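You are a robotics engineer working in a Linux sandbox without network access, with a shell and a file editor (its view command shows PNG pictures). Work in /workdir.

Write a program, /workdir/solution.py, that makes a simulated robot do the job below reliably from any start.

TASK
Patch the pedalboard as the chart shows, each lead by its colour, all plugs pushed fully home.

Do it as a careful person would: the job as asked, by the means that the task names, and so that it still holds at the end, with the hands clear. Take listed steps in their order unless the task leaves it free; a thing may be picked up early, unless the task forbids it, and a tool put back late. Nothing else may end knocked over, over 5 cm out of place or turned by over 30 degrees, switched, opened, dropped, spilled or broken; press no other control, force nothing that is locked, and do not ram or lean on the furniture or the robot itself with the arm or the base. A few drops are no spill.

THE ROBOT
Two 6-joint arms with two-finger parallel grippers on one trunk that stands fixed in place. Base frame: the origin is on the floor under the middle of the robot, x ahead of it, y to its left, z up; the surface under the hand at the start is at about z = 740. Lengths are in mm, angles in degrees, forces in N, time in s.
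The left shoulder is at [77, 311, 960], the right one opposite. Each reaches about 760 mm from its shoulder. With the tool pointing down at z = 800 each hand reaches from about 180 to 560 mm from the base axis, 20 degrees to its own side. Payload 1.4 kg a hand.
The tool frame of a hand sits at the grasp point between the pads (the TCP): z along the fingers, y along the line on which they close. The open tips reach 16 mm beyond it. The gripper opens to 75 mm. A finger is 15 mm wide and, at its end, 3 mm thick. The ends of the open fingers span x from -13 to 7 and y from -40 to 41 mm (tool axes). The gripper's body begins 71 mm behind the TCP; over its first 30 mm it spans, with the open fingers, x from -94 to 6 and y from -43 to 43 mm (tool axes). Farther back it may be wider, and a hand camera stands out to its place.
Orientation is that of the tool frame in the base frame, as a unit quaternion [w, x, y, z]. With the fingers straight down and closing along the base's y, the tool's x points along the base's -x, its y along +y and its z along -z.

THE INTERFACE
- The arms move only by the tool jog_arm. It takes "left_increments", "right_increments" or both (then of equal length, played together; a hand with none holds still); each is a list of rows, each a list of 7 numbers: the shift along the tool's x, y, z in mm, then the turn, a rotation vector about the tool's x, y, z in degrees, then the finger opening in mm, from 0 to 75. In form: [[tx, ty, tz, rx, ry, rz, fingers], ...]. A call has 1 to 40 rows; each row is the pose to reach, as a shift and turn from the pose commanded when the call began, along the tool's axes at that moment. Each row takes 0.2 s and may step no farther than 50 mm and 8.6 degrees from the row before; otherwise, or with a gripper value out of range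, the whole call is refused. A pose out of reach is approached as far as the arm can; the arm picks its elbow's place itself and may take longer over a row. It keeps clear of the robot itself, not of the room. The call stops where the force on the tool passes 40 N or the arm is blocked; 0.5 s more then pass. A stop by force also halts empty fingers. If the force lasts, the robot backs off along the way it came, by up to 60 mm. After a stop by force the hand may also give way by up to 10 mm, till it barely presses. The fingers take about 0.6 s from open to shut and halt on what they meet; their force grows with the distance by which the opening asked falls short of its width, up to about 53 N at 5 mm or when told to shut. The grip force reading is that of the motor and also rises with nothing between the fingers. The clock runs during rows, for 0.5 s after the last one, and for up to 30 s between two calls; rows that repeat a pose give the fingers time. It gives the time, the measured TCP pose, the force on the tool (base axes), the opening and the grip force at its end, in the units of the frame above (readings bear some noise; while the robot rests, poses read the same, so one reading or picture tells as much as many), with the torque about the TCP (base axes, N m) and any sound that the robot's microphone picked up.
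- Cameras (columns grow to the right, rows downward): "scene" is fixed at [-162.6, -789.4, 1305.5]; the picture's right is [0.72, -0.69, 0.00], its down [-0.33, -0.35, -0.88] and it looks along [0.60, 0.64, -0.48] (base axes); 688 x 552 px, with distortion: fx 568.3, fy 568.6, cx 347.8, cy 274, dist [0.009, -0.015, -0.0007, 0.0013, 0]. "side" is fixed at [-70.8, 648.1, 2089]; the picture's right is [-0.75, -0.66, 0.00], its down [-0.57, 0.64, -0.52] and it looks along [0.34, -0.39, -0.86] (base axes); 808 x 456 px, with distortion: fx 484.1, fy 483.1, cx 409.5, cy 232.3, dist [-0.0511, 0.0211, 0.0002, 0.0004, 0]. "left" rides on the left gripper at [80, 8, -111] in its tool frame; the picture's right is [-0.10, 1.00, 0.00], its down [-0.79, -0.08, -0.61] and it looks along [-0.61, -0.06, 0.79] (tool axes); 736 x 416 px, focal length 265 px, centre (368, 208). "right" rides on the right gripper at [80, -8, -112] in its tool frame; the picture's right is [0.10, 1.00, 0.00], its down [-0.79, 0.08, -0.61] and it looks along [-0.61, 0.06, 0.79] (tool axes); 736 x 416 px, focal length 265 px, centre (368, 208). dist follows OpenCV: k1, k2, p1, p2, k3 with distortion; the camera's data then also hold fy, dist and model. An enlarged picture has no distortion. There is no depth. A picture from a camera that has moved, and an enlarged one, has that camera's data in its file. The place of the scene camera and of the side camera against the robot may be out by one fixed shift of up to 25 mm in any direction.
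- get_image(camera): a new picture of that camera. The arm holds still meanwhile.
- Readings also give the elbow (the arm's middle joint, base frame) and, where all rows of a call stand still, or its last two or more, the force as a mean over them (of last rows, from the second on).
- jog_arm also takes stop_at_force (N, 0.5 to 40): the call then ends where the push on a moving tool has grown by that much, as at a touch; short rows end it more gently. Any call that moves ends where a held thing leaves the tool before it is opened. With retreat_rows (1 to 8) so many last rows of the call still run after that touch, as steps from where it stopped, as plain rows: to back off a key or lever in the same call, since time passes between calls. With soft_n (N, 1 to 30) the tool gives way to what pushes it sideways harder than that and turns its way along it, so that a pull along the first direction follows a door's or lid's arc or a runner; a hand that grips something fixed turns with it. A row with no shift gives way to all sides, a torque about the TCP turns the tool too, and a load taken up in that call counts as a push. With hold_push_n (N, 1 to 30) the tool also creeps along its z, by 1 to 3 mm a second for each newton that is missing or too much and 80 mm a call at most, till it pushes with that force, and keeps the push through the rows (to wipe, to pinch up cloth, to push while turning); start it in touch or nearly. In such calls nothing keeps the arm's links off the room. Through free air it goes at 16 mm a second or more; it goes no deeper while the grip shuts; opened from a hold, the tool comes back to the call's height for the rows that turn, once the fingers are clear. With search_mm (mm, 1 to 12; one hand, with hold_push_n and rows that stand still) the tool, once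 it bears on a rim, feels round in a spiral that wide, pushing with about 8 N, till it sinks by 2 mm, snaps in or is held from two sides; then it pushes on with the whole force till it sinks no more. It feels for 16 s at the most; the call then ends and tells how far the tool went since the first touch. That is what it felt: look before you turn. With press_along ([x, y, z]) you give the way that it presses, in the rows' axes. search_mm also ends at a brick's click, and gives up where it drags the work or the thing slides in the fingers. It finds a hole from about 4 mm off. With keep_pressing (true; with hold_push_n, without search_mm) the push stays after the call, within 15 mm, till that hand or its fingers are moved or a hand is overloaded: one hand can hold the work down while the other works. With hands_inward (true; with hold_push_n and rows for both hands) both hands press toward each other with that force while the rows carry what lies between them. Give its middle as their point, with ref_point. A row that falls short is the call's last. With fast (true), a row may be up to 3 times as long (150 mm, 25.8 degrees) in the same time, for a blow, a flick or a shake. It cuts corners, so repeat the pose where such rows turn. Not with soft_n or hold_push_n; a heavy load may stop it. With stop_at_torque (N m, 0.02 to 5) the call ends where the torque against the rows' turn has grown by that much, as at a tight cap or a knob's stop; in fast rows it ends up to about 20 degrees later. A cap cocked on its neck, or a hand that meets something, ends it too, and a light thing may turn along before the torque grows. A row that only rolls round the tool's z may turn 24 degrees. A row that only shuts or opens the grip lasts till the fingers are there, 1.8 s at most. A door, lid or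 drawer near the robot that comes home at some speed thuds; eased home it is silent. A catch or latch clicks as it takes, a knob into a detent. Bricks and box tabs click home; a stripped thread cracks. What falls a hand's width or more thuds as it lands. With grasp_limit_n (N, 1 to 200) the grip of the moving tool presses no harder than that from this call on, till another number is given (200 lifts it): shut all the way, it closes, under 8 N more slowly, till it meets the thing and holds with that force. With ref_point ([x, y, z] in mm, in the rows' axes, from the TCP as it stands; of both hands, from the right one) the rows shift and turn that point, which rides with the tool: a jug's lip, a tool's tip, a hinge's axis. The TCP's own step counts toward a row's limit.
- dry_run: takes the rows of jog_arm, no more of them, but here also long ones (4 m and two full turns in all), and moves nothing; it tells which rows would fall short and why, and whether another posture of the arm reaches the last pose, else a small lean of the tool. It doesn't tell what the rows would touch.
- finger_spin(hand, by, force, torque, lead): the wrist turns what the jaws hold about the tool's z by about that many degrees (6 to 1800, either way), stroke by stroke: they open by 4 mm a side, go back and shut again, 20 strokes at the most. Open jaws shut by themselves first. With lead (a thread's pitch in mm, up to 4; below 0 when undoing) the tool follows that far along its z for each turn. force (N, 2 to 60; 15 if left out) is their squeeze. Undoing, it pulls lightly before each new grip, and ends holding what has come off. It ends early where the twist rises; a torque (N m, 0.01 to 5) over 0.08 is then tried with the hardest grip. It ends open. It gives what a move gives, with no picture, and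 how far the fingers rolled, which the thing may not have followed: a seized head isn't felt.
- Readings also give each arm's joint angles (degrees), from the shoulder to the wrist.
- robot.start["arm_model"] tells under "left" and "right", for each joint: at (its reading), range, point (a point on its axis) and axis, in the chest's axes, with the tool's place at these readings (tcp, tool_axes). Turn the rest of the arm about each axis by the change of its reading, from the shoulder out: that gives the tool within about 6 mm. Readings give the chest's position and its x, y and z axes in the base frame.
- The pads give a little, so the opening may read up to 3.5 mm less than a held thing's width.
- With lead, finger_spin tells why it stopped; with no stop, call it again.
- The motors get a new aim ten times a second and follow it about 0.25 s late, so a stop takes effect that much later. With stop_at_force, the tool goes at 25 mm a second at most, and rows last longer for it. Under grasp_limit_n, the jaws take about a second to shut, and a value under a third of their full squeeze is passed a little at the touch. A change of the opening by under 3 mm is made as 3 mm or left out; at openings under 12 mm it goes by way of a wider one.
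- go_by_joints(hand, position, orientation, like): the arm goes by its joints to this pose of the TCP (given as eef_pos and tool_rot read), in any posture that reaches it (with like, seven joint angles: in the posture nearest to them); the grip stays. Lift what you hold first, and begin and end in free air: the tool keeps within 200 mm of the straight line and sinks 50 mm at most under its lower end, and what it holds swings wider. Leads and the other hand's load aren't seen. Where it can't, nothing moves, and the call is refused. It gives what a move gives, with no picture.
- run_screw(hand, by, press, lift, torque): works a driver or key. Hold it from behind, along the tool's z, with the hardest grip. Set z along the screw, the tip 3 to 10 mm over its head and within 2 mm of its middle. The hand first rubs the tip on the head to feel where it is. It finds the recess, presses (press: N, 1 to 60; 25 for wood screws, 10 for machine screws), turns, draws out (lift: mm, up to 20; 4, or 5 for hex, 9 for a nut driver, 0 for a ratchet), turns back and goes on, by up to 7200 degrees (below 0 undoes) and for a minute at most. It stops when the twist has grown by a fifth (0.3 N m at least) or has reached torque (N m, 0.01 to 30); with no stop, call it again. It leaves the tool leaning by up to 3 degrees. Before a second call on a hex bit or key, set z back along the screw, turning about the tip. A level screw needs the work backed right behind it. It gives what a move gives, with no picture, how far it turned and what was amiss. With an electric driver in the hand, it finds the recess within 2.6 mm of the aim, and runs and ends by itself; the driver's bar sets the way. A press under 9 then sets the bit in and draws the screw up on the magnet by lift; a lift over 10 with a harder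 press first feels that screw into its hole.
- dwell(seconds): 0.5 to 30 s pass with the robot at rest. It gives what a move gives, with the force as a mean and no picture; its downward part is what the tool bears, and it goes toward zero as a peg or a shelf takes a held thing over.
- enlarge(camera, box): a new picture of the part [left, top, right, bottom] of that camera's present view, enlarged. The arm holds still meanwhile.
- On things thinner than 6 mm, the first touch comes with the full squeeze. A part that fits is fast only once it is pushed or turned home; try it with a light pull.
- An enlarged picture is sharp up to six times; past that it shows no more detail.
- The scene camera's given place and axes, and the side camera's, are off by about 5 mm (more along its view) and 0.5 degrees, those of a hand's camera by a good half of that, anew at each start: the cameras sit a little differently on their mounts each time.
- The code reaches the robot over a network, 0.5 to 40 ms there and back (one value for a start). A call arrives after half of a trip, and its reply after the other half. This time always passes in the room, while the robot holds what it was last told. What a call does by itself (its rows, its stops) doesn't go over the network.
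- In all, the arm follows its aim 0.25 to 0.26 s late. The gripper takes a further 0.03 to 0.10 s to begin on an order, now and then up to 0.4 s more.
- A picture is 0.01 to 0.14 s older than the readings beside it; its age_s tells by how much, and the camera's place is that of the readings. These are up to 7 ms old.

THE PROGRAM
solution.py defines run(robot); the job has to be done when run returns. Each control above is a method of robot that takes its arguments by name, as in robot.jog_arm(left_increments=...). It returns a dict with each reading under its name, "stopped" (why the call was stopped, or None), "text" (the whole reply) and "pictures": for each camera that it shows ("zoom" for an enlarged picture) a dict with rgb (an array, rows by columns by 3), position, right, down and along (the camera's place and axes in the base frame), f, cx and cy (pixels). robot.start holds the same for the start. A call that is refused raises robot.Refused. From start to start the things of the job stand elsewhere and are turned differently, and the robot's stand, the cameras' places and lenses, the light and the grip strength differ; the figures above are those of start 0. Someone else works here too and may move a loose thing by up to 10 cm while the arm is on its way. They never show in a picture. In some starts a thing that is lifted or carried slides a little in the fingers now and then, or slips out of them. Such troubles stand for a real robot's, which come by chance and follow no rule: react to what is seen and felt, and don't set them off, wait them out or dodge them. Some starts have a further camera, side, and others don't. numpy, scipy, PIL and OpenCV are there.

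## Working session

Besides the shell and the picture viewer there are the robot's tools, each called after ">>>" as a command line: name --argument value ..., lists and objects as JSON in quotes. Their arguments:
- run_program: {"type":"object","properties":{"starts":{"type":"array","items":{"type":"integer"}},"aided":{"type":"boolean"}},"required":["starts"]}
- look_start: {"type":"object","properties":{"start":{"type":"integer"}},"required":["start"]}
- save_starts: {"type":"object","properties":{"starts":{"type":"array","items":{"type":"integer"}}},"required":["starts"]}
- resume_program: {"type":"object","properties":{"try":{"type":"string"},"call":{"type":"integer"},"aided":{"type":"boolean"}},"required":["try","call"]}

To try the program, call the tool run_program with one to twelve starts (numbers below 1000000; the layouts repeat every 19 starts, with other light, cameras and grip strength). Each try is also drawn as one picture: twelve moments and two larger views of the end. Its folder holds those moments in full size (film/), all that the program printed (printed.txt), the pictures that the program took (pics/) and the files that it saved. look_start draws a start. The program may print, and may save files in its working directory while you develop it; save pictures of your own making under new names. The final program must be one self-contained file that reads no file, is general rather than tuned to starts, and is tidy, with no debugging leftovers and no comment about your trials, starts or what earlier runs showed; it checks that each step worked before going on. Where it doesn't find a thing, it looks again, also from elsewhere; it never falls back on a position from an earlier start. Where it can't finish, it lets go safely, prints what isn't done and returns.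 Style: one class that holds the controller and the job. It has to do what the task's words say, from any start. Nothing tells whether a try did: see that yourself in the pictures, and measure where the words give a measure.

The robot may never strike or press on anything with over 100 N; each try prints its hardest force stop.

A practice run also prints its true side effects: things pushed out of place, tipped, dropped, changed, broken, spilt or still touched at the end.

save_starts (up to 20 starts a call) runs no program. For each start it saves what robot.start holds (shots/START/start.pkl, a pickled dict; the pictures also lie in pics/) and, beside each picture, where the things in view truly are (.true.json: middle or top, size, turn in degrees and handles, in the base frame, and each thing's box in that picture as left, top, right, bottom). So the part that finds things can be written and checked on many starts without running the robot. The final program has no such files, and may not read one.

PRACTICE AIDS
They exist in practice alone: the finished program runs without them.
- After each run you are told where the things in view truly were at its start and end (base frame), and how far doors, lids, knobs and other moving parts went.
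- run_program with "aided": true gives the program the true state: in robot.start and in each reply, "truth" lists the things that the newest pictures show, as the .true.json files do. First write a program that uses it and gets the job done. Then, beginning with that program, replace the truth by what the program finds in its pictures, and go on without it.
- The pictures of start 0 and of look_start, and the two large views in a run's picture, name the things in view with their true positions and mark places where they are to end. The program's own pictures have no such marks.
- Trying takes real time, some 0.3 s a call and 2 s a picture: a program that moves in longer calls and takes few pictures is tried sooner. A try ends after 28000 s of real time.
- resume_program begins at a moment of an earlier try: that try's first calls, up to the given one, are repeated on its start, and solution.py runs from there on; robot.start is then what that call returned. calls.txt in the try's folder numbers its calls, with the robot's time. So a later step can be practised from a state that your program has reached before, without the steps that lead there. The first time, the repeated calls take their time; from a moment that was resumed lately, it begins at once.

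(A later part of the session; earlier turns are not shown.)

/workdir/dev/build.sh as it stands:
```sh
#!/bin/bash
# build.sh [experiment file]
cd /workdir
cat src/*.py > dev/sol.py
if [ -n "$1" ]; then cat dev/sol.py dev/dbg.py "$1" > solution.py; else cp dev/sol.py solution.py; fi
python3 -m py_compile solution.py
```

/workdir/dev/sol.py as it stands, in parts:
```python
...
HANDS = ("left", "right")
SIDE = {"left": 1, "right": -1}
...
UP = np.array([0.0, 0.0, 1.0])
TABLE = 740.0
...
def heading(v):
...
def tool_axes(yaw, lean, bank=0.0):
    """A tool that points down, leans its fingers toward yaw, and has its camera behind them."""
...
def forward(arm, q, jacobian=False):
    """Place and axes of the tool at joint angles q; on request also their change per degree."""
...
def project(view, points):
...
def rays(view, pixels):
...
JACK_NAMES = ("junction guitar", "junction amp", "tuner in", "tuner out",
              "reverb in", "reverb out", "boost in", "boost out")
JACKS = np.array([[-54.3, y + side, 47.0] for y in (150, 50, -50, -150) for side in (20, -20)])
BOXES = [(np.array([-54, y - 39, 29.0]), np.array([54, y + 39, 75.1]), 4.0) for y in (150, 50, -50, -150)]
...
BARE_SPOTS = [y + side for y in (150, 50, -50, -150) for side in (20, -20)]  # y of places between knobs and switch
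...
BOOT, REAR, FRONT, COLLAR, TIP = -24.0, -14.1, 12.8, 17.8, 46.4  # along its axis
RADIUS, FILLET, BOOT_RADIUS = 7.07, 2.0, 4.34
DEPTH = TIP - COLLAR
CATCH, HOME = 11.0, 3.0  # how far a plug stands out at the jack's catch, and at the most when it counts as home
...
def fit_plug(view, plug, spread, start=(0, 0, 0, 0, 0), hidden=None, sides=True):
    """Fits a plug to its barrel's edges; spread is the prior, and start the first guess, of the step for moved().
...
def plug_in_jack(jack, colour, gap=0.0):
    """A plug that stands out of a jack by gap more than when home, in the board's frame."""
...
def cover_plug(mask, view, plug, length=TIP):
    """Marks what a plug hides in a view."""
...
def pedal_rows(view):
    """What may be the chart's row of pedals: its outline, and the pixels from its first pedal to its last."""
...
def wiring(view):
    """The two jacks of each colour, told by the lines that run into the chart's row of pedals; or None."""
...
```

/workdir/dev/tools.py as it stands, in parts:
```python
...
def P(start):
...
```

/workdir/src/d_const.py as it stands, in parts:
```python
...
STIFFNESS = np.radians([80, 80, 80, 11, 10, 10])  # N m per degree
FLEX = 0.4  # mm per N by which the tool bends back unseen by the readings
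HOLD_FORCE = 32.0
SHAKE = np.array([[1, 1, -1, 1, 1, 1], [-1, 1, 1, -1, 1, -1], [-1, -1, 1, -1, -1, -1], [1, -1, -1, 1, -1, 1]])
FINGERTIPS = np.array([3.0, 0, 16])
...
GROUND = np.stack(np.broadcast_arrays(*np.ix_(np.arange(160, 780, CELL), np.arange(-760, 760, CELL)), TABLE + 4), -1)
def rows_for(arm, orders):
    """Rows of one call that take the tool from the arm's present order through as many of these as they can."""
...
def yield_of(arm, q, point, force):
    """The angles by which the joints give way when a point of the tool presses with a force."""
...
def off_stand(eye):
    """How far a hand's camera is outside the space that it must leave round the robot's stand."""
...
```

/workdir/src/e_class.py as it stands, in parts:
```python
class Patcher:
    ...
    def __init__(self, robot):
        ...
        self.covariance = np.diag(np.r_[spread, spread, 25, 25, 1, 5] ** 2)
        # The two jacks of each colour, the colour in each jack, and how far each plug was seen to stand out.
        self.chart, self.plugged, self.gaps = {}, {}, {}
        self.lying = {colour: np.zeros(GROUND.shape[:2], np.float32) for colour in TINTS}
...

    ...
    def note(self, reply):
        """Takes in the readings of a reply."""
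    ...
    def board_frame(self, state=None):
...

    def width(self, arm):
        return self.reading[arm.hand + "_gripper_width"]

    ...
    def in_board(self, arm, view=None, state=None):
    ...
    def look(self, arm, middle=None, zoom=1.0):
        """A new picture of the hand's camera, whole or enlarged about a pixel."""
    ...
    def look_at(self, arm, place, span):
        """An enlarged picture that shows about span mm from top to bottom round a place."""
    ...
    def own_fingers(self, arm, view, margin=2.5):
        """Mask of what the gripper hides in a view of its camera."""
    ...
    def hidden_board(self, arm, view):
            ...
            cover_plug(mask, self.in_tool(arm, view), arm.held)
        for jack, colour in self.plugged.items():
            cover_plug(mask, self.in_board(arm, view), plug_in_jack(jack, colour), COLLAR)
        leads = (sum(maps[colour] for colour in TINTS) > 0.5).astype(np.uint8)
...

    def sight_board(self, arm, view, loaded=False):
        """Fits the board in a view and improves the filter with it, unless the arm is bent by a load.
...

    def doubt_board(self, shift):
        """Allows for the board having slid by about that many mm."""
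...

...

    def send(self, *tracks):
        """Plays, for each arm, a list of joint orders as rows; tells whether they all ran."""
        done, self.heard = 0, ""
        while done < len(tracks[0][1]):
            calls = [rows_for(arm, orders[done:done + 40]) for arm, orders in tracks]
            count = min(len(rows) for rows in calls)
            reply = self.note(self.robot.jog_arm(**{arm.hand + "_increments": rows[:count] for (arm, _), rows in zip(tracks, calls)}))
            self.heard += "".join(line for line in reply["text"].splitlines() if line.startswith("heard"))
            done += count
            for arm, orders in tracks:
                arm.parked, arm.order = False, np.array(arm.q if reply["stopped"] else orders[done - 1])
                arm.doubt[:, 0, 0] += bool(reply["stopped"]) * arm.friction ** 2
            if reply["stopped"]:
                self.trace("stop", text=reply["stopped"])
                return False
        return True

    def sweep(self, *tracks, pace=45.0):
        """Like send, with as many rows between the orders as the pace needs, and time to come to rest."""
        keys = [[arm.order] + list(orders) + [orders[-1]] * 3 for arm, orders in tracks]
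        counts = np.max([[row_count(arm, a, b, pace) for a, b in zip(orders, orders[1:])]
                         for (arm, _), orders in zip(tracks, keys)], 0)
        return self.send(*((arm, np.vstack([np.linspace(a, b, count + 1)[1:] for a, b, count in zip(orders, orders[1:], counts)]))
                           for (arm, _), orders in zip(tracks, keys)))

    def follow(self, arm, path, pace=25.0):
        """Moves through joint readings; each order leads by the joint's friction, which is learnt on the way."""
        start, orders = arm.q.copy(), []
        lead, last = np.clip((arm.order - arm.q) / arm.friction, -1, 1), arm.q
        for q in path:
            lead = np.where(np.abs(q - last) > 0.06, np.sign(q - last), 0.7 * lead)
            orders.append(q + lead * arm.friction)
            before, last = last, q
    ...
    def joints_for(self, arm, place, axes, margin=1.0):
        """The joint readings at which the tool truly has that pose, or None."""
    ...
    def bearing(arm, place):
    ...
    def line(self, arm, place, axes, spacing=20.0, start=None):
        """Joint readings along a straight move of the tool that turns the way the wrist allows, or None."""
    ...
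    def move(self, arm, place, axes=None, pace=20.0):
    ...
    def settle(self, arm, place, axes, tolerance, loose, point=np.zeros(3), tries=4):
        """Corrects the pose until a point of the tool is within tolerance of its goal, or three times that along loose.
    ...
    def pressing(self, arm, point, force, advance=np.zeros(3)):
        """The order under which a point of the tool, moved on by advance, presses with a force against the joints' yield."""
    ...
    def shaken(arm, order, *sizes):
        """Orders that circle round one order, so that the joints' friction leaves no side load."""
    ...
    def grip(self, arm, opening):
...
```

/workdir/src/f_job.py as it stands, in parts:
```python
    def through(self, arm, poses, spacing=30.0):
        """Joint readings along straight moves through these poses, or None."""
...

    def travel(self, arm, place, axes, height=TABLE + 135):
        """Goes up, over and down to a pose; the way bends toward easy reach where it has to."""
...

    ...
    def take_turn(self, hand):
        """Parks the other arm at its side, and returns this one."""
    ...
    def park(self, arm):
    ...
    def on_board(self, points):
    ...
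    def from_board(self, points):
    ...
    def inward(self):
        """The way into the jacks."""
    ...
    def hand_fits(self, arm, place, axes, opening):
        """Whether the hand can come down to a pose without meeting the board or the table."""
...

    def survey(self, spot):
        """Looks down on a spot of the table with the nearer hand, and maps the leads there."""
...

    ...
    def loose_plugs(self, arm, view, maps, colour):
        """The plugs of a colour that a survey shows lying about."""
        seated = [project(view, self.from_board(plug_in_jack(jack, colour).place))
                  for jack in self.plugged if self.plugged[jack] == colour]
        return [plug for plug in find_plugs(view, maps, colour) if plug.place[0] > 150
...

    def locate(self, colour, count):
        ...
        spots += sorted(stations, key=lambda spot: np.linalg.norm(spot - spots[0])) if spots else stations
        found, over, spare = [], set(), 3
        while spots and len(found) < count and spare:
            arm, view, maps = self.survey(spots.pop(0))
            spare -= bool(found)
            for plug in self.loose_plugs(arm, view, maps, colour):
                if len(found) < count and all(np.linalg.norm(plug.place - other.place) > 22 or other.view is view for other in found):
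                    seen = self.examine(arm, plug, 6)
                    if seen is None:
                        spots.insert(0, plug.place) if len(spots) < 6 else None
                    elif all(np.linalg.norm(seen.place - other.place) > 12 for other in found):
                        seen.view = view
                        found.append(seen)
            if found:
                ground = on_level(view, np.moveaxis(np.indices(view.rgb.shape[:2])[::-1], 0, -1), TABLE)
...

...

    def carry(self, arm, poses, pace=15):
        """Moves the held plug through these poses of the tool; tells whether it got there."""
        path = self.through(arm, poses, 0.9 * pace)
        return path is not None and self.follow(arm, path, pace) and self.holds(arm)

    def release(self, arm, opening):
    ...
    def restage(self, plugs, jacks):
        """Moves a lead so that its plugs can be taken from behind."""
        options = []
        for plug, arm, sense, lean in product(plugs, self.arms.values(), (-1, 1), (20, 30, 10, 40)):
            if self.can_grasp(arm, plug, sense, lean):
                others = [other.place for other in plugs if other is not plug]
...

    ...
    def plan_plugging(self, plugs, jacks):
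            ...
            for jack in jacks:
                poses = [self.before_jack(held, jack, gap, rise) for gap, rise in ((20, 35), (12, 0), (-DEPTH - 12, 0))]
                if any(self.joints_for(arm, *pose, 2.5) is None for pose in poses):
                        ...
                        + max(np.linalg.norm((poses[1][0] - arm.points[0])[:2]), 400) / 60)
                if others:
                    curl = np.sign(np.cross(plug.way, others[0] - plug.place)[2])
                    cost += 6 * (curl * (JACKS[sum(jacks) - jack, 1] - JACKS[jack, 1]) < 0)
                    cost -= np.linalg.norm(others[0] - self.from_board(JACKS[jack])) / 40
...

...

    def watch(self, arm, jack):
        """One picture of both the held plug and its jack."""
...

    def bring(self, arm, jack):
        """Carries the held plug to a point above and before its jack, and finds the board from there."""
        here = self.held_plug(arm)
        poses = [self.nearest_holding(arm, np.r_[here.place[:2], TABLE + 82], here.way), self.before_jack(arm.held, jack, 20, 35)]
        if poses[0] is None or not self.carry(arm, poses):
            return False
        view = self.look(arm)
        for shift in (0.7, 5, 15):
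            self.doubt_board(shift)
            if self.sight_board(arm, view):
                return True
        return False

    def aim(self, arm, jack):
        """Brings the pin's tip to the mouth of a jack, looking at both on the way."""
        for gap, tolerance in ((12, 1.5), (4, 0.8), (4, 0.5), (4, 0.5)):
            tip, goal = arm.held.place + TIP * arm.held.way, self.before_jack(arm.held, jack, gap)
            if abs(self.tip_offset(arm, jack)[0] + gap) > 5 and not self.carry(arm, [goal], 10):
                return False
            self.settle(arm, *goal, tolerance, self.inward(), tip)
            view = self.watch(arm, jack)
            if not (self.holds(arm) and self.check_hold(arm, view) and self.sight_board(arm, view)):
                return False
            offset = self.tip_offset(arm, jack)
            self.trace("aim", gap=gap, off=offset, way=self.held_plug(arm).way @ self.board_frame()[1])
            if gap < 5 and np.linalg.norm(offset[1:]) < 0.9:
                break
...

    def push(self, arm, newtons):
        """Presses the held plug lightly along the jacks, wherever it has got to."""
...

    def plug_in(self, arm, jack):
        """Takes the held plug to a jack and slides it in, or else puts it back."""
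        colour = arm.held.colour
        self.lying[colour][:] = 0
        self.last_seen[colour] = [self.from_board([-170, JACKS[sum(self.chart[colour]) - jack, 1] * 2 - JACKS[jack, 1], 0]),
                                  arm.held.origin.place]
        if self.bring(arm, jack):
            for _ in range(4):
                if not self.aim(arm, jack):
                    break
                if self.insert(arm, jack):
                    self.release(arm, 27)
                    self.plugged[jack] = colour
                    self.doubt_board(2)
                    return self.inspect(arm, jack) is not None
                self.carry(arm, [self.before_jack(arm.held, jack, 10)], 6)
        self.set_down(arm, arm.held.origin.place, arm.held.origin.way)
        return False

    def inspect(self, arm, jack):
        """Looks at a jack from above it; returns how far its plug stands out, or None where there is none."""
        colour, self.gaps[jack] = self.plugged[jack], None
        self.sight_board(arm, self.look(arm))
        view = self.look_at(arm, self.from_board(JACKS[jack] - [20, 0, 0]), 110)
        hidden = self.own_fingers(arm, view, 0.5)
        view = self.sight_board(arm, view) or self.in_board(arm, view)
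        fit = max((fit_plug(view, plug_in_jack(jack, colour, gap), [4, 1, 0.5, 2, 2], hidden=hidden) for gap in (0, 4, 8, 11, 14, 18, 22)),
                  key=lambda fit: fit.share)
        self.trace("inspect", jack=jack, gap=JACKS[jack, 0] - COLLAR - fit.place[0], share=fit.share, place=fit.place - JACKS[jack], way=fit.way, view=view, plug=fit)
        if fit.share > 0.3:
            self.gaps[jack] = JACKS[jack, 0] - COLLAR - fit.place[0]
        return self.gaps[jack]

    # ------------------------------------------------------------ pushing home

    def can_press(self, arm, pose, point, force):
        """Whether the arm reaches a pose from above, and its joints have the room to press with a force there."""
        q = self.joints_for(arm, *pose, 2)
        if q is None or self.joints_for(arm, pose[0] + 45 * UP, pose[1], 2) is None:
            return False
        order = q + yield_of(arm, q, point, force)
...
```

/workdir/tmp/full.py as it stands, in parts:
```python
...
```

```bash
cd /workdir && python3 - <<'E'
s=open('src/e_class.py').read()
a=s.index('    def send('); b=s.index('    def sweep(')
s=s[:a]+'''    def send(self, *tracks):
        """Plays, for each arm, a list of joint orders as rows; tells whether they all ran."""
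        done, self.heard = 0, ""
        while done < len(tracks[0][1]):
            calls = [rows_for(arm, orders[done:done + 40]) for arm, orders in tracks]
            count = min(len(rows) for rows in calls)
            try:
                reply = self.robot.jog_arm(**{arm.hand + "_increments": rows[:count] for (arm, _), rows in zip(tracks, calls)})
            except self.robot.Refused as refusal:
                self.trace("refused", text=str(refusal))
                return False
            self.note(reply)
            self.heard += "".join(line for line in reply["text"].splitlines() if line.startswith("heard"))
            done += count
            for arm, orders in tracks:
                arm.parked, arm.order = False, np.array(orders[done - 1])
            if reply["stopped"] or "out of reach" in reply["text"]:
                self.trace("stop", text=reply["stopped"])
                for arm, _ in tracks:
                    self.recover_order(arm)
                return False
        return True

    def recover_order(self, arm):
        """Works out from the motors' load where the order stands after a call that was cut short."""
        self.note(self.robot.dwell(seconds=0.8))
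        jac = forward(arm, arm.q, True)[2]
        load = np.degrees(jac[:3]).T @ self.reading[arm.hand + "_contact_force"] / 1000 + jac[3:].T @ self.reading[arm.hand + "_torque"]
        arm.order = arm.q - load / STIFFNESS
        arm.doubt[:, 0, 0] += arm.friction ** 2

'''+s[b:]
s=s.replace('''    def doubt_board(self, shift):''','''    def resight_board(self, arm):
        """Finds the board in a new picture, even if it has slid; tells whether it did."""
        view = self.look(arm)
        for shift in (0.5, 5, 15):
            self.doubt_board(shift)
            if self.sight_board(arm, view):
                return True
        return False

    def doubt_board(self, shift):''')
s=s.replace('''        # The two jacks of each colour, the colour in each jack, and how far each plug was seen to stand out.
        self.chart, self.plugged, self.gaps = {}, {}, {}''','''        # The two jacks of each colour, and for each jack that has its plug how far that stands out.
        self.chart, self.plugged = {}, {}''')
s=s.replace('''        for jack, colour in self.plugged.items():
            cover_plug(mask, self.in_board(arm, view), plug_in_jack(jack, colour), COLLAR)''','''        for jack, gap in self.plugged.items():
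            cover_plug(mask, self.in_board(arm, view), plug_in_jack(jack, self.colour_for(jack), gap), COLLAR + gap)''')
s=s.replace('''    def width(self, arm):''','''    def colour_for(self, jack):
        return next(colour for colour, jacks in self.chart.items() if jack in jacks)

    def width(self, arm):''')
open('src/e_class.py','w').write(s)

s=open('src/f_job.py').read()
s=s.replace('''    def survey(self, spot):''','''    def read_chart(self, arm):
        """Looks over the board at the chart, from up to three places; tells whether it was read."""
        self.grip(arm, 75)
        chart = self.from_board([310, 0, 160])
        for aside, z, lean in ((0, 1000, 60), (90, 1040, 55), (-60, 1060, 50)):
            place = np.array([430, SIDE[arm.hand] * np.clip(SIDE[arm.hand] * chart[1] + aside, 0, 300), z])
            if self.travel(arm, place, tool_axes(heading(chart - place), lean)):
                view = self.look_at(arm, chart, 380)
                for row in pedal_rows(view)[:3]:
                    size = np.linalg.norm(row.span) * 400 / view.f
                    self.chart = wiring(self.look_at(arm, view.place + 400 * rays(view, row.middle), size)) or {}
                    if self.chart:
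                        self.trace("chart", chart=self.chart)
                        return True
        return False

    def survey(self, spot):''')
s=s.replace('''        seated = [project(view, self.from_board(plug_in_jack(jack, colour).place))
                  for jack in self.plugged if self.plugged[jack] == colour]''','''        seated = [project(view, self.from_board(plug_in_jack(jack, colour, self.plugged[jack]).place))
                  for jack in self.chart[colour] if jack in self.plugged]''')
s=s.replace('''        found, over, spare = [], set(), 3
        while spots and len(found) < count and spare:
            arm, view, maps = self.survey(spots.pop(0))
            spare -= bool(found)
''','''        found, over, visited, spare = [], set(), [], 3
        while spots and len(found) < count and spare and len(visited) < 16:
            visited.append(spots.pop(0))
            arm, view, maps = self.survey(visited[-1])
            spare -= bool(found)
            cable = GROUND[cv2.erode(self.lying[colour], np.ones((2, 2), np.uint8)) > 0.6]
            unseen = np.linalg.norm(cable[:, None] - np.array(visited), axis=-1).min(1)
            if len(cable) > 8 and unseen.max() > 70 and len(visited) % 4:
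                spots.insert(0, cable[unseen.argmax()])
''')
s=s.replace('''                    if seen is None:
                        spots.insert(0, plug.place) if len(spots) < 6 else None
                    elif all(np.linalg.norm(seen.place - other.place) > 12 for other in found):
                        seen.view = view
                        found.append(seen)
''','''                    if seen is not None and all(np.linalg.norm(seen.place - other.place) > 12 for other in found):
                        seen.view = view
                        found.append(seen)
''')
a=s.index('    def watch(self'); b=s.index('    def push(self')
s=s[:a]+'''    def bring(self, arm, jack):
        """Carries the held plug to a point above and before its jack, and finds the board from there."""
        here = self.held_plug(arm)
        poses = [self.nearest_holding(arm, np.r_[here.place[:2], TABLE + 95], here.way), self.before_jack(arm.held, jack, 20, 55)]
        return poses[0] is not None and self.carry(arm, poses) and self.resight_board(arm)

    def aim(self, arm, jack):
        """Brings the pin's tip to the mouth of a jack, looking at both on the way."""
        for gap, tolerance in ((12, 1.5), (4, 0.8), (4, 0.5), (4, 0.5)):
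            tip, goal = arm.held.place + TIP * arm.held.way, self.before_jack(arm.held, jack, gap)
            if abs(self.tip_offset(arm, jack)[0] + gap) > 5 and not self.carry(arm, [goal], 10):
                return False
            self.settle(arm, *goal, tolerance, self.inward(), tip)
            if not (self.holds(arm) and self.resight_board(arm)):
                return False
            view = self.look_at(arm, (self.held_plug(arm).place + self.from_board(JACKS[jack])) / 2, 110)
            if not self.check_hold(arm, view):
                return False
            self.sight_board(arm, view)
            offset = self.tip_offset(arm, jack)
            self.trace("aim", gap=gap, off=offset, way=self.held_plug(arm).way @ self.board_frame()[1])
            if gap < 5 and np.linalg.norm(offset[1:]) < 0.9:
                break
        return True

'''+s[b:]
a=s.index('    def plug_in(self')
s=s[:a]+'''    def plug_in(self, arm, jack):
        """Takes the held plug to a jack and pushes it in, or else puts it back."""
        colour = arm.held.colour
        self.lying[colour][:] = 0
        self.last_seen[colour] = [self.from_board([-170, JACKS[sum(self.chart[colour]) - jack, 1] * 2 - JACKS[jack, 1], 0]),
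                                  arm.held.origin.place]
        there = self.bring(arm, jack)
        for _ in range(4):
            if not (there and self.aim(arm, jack)):
                break
            if self.insert(arm, jack):
                self.plugged[jack] = CATCH
                return self.drive_home(arm, jack)
            self.carry(arm, [self.before_jack(arm.held, jack, 10)], 6)
        self.set_down(arm, arm.held.origin.place, arm.held.origin.way)
        if not there:
            self.find_board(arm)

    def inspect(self, arm, jack):
        """Looks at a jack from where the hand is, and notes how far its plug stands out; tells whether it saw the plug."""
        view = self.look_at(arm, self.from_board(JACKS[jack] - [20, 0, 0]), 110)
        hidden = self.own_fingers(arm, view, 0.5)
        view = self.sight_board(arm, view) or self.in_board(arm, view)
        fit = max((fit_plug(view, plug_in_jack(jack, self.colour_for(jack), gap), [4, 1, 0.5, 2, 2], hidden=hidden)
                   for gap in (0, 4, 8, 11, 14, 18, 22)), key=lambda fit: fit.share)
        self.trace("inspect", jack=jack, gap=JACKS[jack, 0] - COLLAR - fit.place[0], share=fit.share, place=fit.place - JACKS[jack], way=fit.way, view=view, plug=fit)
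        if fit.share > 0.35:
            self.plugged[jack] = JACKS[jack, 0] - COLLAR - fit.place[0]
        return fit.share > 0.35

    def check_jacks(self, jacks):
        """Looks at the jacks of one pedal from above, and from other sides for a plug that it misses."""
        y, missed = JACKS[jacks, 1].mean(), list(jacks)
        for x, aside, yaw, lean in ((-105, 0, 0, 12), (-90, 35, -20, 25), (-90, -35, 20, 25)):
            place = self.from_board([x, y + aside, 118])
            arm = self.take_turn(self.nearer_arm(place).hand)
            self.grip(arm, 75)
            if self.travel(arm, place, tool_axes(self.state[-1] + yaw, lean)) and self.resight_board(arm):
                missed = [jack for jack in missed if not self.inspect(arm, jack)]
            if not missed:
                return
        for jack in missed:
            self.plugged.pop(jack, None)

    # ------------------------------------------------------------ pushing home

    def can_press(self, arm, pose, point, force):
        """Whether the arm reaches a pose from above, and its joints have the room to press with a force there."""
        q = self.joints_for(arm, *pose, 1)
        if q is None or self.joints_for(arm, pose[0] + 45 * UP, pose[1], 1) is None:
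            return False
        order = q + yield_of(arm, q, point, force)
        place, axes = forward(arm, order)
        return min(*(order - arm.limits[:, 0]), *(arm.limits[:, 1] - order), order[2] - 15, off_stand(place + axes @ arm.eye) / 4) > 3

    def other_arm(self, arm):
        return next(other for other in self.arms.values() if other is not arm)

    def plan_holding(self, arm, jack):
        """A pose with the shut fingertips on a bare part of a pedal beside a jack, and the force to hold it with; or None."""
        options = [(SIDE[arm.hand] * (y - JACKS[jack, 1]) / 10 - newtons + lean / 100, y, newtons, lean)
                   for y, newtons, lean in product(BARE_SPOTS, (24, 18, 13), (0, 10, 20, 30, 38))
                   if 95 < SIDE[arm.hand] * (y - JACKS[jack, 1]) < 245]
        for _, y, newtons, lean in sorted(options):
            spot = self.from_board([8, y, BOXES[0][1][2]])
            axes, force = tool_axes(self.bearing(arm, spot), lean), -newtons * (UP + 0.4 * self.inward())
            if self.can_press(arm, (spot - axes @ FINGERTIPS, axes), FINGERTIPS, force):
                return Record(place=spot - axes @ FINGERTIPS, axes=axes, force=force, y=y, lean=lean)
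        return None

    def hold_board(self, arm, jack):
        """Sets the fingertips on a pedal; returns the force with which they can keep the board from sliding, or None."""
        hold = self.plan_holding(arm, jack)
        if hold is None or not self.travel(arm, hold.place + 45 * UP, hold.axes):
            return None
        self.grip(arm, 0)
        self.sight_board(arm, self.look(arm))
        hold = self.plan_holding(arm, jack) or hold
        self.trace("holding", y=hold.y, lean=hold.lean, force=hold.force)
        if not self.carry_on(arm, [(hold.place + rise * UP, hold.axes) for rise in (22, 1)], 7):
            return None
        return hold.force if self.sweep((arm, self.shaken(arm, self.pressing(arm, FINGERTIPS, -5 * UP, -2 * UP), 1.0)), pace=15) else None

    def drive_home(self, arm, jack):
        """Pushes the held plug past the jack's catch while the other hand holds the board, lets go and looks."""
        helper, home = self.other_arm(arm), self.before_jack(arm.held, jack, -DEPTH)
        if self.hand_fits(arm, *home, 2 * RADIUS) and self.can_press(arm, home, arm.held.place, 24 * self.inward()):
            force = self.hold_board(helper, jack)
            if force is not None:
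                self.shove(arm, helper, jack, force)
                self.sweep((helper, self.shaken(helper, helper.q, 1.0)))
                self.move(helper, self.pose(helper)[0] + 45 * UP, pace=12)
        self.release(arm, 27)
        self.doubt_board(3)
        if not (self.resight_board(arm) and self.inspect(arm, jack)):
            self.check_jacks([jack])

    def shove(self, arm, helper, jack, hold):
        """Gives ever firmer pushes, eased off each time, until the plug snaps in or the board gives way."""
        way = self.inward()
        self.push(arm, 8)
        for newtons in (20, 22, 24, 26, 28):
            light, firm = (self.pressing(arm, arm.held.place, force * way, way) for force in (8, newtons))
            rest, down, back = (self.pressing(helper, FINGERTIPS, force) for force in (-6 * UP, hold * UP, hold))
            push = self.shaken(arm, firm, 1.0)
            ran = self.sweep((arm, [light] + push + [light]), (helper, [down] + [back] * len(push) + [rest]))
            self.trace("shove", n=newtons, heard=self.heard, off=self.tip_offset(arm, jack), jack=jack, helper=self.on_board(self.pose(helper)[0]))
            if not ran or "snap" in self.heard or self.tip_offset(arm, jack)[0] - 8 * FLEX > DEPTH + 3:
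                break
        self.push(arm, 0)

    def pushing_pose(self, arm, jack):
        """A pose in which the arm can take hold of the plug in a jack and push hard, or None."""
        place = self.from_board(plug_in_jack(jack, None, self.plugged[jack] + 3).place)
        for lean in (40, 34, 46, 28, 22):
            axes = tool_axes(self.state[-1], lean)
            if all(self.can_press(arm, (place + step * self.inward() - axes @ [0, 0, 8], axes), np.array([0, 0, 8]), 25 * self.inward())
                   for step in (0, self.plugged[jack])):
                return place - axes @ [0, 0, 8], axes
        return None

    def push_home(self, jack):
        """Takes hold again of a plug that is not home, and pushes it."""
        self.setbacks[jack] += 1
        arms = [arm for arm in self.arms.values() if self.pushing_pose(arm, jack) and self.plan_holding(self.other_arm(arm), jack)]
        if not arms:
            return
        arm = self.take_turn(max(arms, key=lambda arm: SIDE[arm.hand] * JACKS[jack, 1]).hand)
        self.grip(arm, 27)
        for rise, tolerance in ((45, 9), (16, 1.2), (0, 0.8)):
            pose = self.pushing_pose(arm, jack)
            if pose is None or not (self.travel if rise > 20 else self.move)(arm, pose[0] + rise * UP, pose[1]):
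                return
            self.settle(arm, pose[0] + rise * UP, pose[1], tolerance, self.inward())
            if rise and not self.resight_board(arm) or rise > 20 and self.inspect(arm, jack) and self.plugged[jack] < HOME:
                return
        self.grip(arm, 0)
        place, axes = self.pose(arm)
        barrel = self.from_board(plug_in_jack(jack, None, self.plugged[jack]).place)
        arm.held = Record(colour=self.colour_for(jack), place=(barrel - place) @ axes * [1, 0, 1], way=self.inward() @ axes, sense=1)
        if self.holds(arm):
            self.drive_home(arm, jack)
        else:
            self.release(arm, 27)
            self.check_jacks([jack])

    # ------------------------------------------------------------ the job

    def patch(self, colour, waiting):
        """Plugs in both ends of a lead; a waiting lead that lies on top of it goes first."""
        for _ in range(14):
            proud = [jack for jack in self.chart[colour] if self.plugged.get(jack, 0) > HOME and self.setbacks[jack] < 2]
            if proud:
                self.push_home(proud[0])
                continue
            jacks = [jack for jack in self.chart[colour] if jack not in self.plugged]
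            if not jacks:
                return
            plugs, over = self.locate(colour, len(jacks))
            first = [other for other in waiting if other in over]
            if first:
                waiting.remove(first[0])
                self.patch(first[0], waiting)
                continue
            plan = self.plan_plugging(plugs, jacks)
            if plan:
                arm, plug, lean, jack = plan
                self.trace("plan", hand=arm.hand, colour=colour, lean=lean, jack=jack)
                if self.pick(arm, plug, 1, lean):
                    self.plug_in(arm, jack)
            elif not self.restage(plugs, jacks):
                return

    def undone(self):
        return [jack for jack in range(len(JACKS)) if self.plugged.get(jack, DEPTH) > HOME]

    def work(self):
        """Does the job; returns what is left undone."""
        if not any(self.find_board(self.take_turn(hand)) for hand in HANDS):
            return ["the pedalboard was not found"]
        for hand in HANDS:
            self.calibrate(self.take_turn(hand))
        if not any(self.read_chart(self.take_turn(hand)) for hand in HANDS[::-1]):
            return ["the chart could not be read"]
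        for _ in range(3):
            waiting = sorted(self.chart, key=lambda colour: -np.ptp(JACKS[list(self.chart[colour]), 1]))
            while waiting:
                self.patch(waiting.pop(0), waiting)
            for jack in range(0, len(JACKS), 2):
                self.check_jacks([jack, jack + 1])
            if not self.undone():
                break
            for jack in self.undone():
                self.setbacks[jack] = 0
        return [f"the {self.colour_for(jack)} plug is not {'home in' if jack in self.plugged else 'in'} {JACK_NAMES[jack]}"
                for jack in self.undone()]

    def run(self):
        missing = self.work()
        for arm in self.arms.values():
            self.park(arm)
        print("Not done: " + "; ".join(missing) + "." if missing else "All four leads are patched and their plugs are home.")

    def trace(self, tag, **data):
        pass
'''
s=s.replace('''    def carry(self, arm, poses, pace=15):
        """Moves the held plug through these poses of the tool; tells whether it got there."""
        path = self.through(arm, poses, 0.9 * pace)
        return path is not None and self.follow(arm, path, pace) and self.holds(arm)
''','''    def carry(self, arm, poses, pace=15):
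        """Moves the held plug through these poses of the tool; tells whether it got there."""
        return self.carry_on(arm, poses, pace) and self.holds(arm)
''')
s=s.replace('''    def travel(self, arm''','''    def carry_on(self, arm, poses, pace):
        path = self.through(arm, poses, 0.9 * pace)
        return path is not None and self.follow(arm, path, pace)

    def travel(self, arm''').replace('carry_on','pass_through')
s=s.replace("for gap, rise in ((20, 35), (12, 0), (-DEPTH - 12, 0))]","for gap, rise in ((20, 55), (12, 0), (-DEPTH - 12, 0))]")
s=s.replace('''                if others:
                    curl = np.sign(np.cross(plug.way, others[0] - plug.place)[2])
                    cost += 6''','''                cost += 4 * (not held_down[arm.hand, jack])
                if others:
                    curl = np.sign(np.cross(plug.way, others[0] - plug.place)[2])
                    cost += 6''')
s=s.replace('''        options = []
        for plug, arm, lean in product(plugs, self.arms.values(), (24, 18, 30, 37, 14)):''','''        options = []
        held_down = {(hand, jack): SIDE[hand] * JACKS[jack, 1] > -75 for hand, jack in product(HANDS, jacks)}
        for plug, arm, lean in product(plugs, self.arms.values(), (24, 18, 30, 37, 14)):''')
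s=s.replace('''        held_down = {(hand, jack): SIDE[hand] * JACKS[jack, 1] > -75 for hand, jack in product(HANDS, jacks)}
''','').replace("cost += 4 * (not held_down[arm.hand, jack])","cost += 4 * (SIDE[arm.hand] * JACKS[jack, 1] < -75)")
open('src/f_job.py','w').write(s)
s=open('src/d_const.py').read()
s=s.replace("HOLD_FORCE = 32.0\n","")
open('src/d_const.py','w').write(s)
E
dev/build.sh tmp/full.py; cat > tmp/help.py <<'E'
import sys; sys.path.insert(0,'dev')
from tools import *
B=pickle.load(open('tmp/boards.pkl','rb'))
for n in range(19):
    p=P(n); p.state[-4:]=[B[n][0],B[n][1],740,B[n][2]]; row=[]
    for j in range(8):
        p.plugged={j:11.}; best='   --    '
        for arm in sorted(p.arms.values(),key=lambda a:SIDE[a.hand]*JACKS[j,1]):
            h=p.plan_holding(p.other_arm(arm),j); pp=p.pushing_pose(arm,j)
            if h and pp: best=f'{arm.hand[0]}{abs(h.y-JACKS[j,1]):3.0f}/{-h.force[2]:2.0f}/{h.lean:2d}'
        row.append(best)
    print(f'{n:2d}',' '.join(row))
E
python3 tmp/help.py
```

```text
 0 l100/24/20 l100/24/10 l100/24/10 l100/24/10 r100/24/10 r100/24/10 r100/24/20 r100/24/30
 1 l100/24/30 l100/24/20 l100/24/20 l100/24/20 r100/24/20 r100/24/30 r100/24/38 r100/24/38
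 2 l100/24/20 l100/24/10 l100/24/ 0 l100/24/ 0 r100/24/10 r100/24/20 r100/24/20 r100/24/30
 3 l100/24/20 l100/24/20 l100/24/10 l100/24/10 r100/24/20 r100/24/20 r100/24/30 r100/24/38
 4 l100/24/30 l100/24/30 l100/24/20 l100/24/10 r100/24/30 r100/24/30 r100/24/38 r100/24/38
 5 l100/24/20 l100/24/10 l100/24/ 0 l100/24/ 0 r100/24/10 r100/24/10 r100/24/20 r100/24/20
 6 l100/24/38 l100/24/30 l100/24/20 l100/24/10 r100/24/10 r100/24/10 r100/24/20 r100/24/20
 7 l200/24/38 l160/24/38 l100/24/38 l100/24/30 r100/24/10 r100/24/10 r100/24/10 r100/24/20
 8 l100/24/20 l100/24/20 l100/24/10 l100/24/10 r100/24/10 r100/24/10 r100/24/20 r100/24/30
 9 l100/24/20 l100/24/10 l100/24/10 l100/24/ 0 r100/24/10 r100/24/20 r100/24/30 r100/24/30
10 l100/24/10 l100/24/ 0 l100/24/ 0 l100/24/ 0 r100/24/20 r100/24/20 r100/24/30 r100/24/38
11 l100/24/20 l100/24/10 l100/24/ 0 l100/24/ 0 r100/24/ 0 r100/24/10 r100/24/10 r100/24/20
12 l100/24/10 l100/24/10 l100/24/10 l100/24/10 r100/24/20 r100/24/30 r100/24/38 r140/24/38
13 l100/24/30 l100/24/30 l100/24/20 l100/24/20 r100/24/ 0 r100/24/10 r100/24/20 r100/24/20
14 l100/24/38 l100/24/30 l100/24/30 l100/24/20 r100/24/10 r100/24/20 r100/24/20 r100/24/30
15 l100/24/20 l100/24/20 l100/24/10 l100/24/10 r100/24/30 r100/24/38 r160/24/38 r200/24/38
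16 l100/24/10 l100/24/10 l100/24/ 0 l100/24/ 0 r100/24/ 0 r100/24/10 r100/24/20 r100/24/20
17 l100/24/30 l100/24/20 l100/24/10 l100/24/10 r100/24/ 0 r100/24/10 r100/24/20 r100/24/20
18 l100/24/10 l100/24/10 l100/24/ 0 l100/24/ 0 r100/24/10 r100/24/20 r100/24/30 r100/24/30
```

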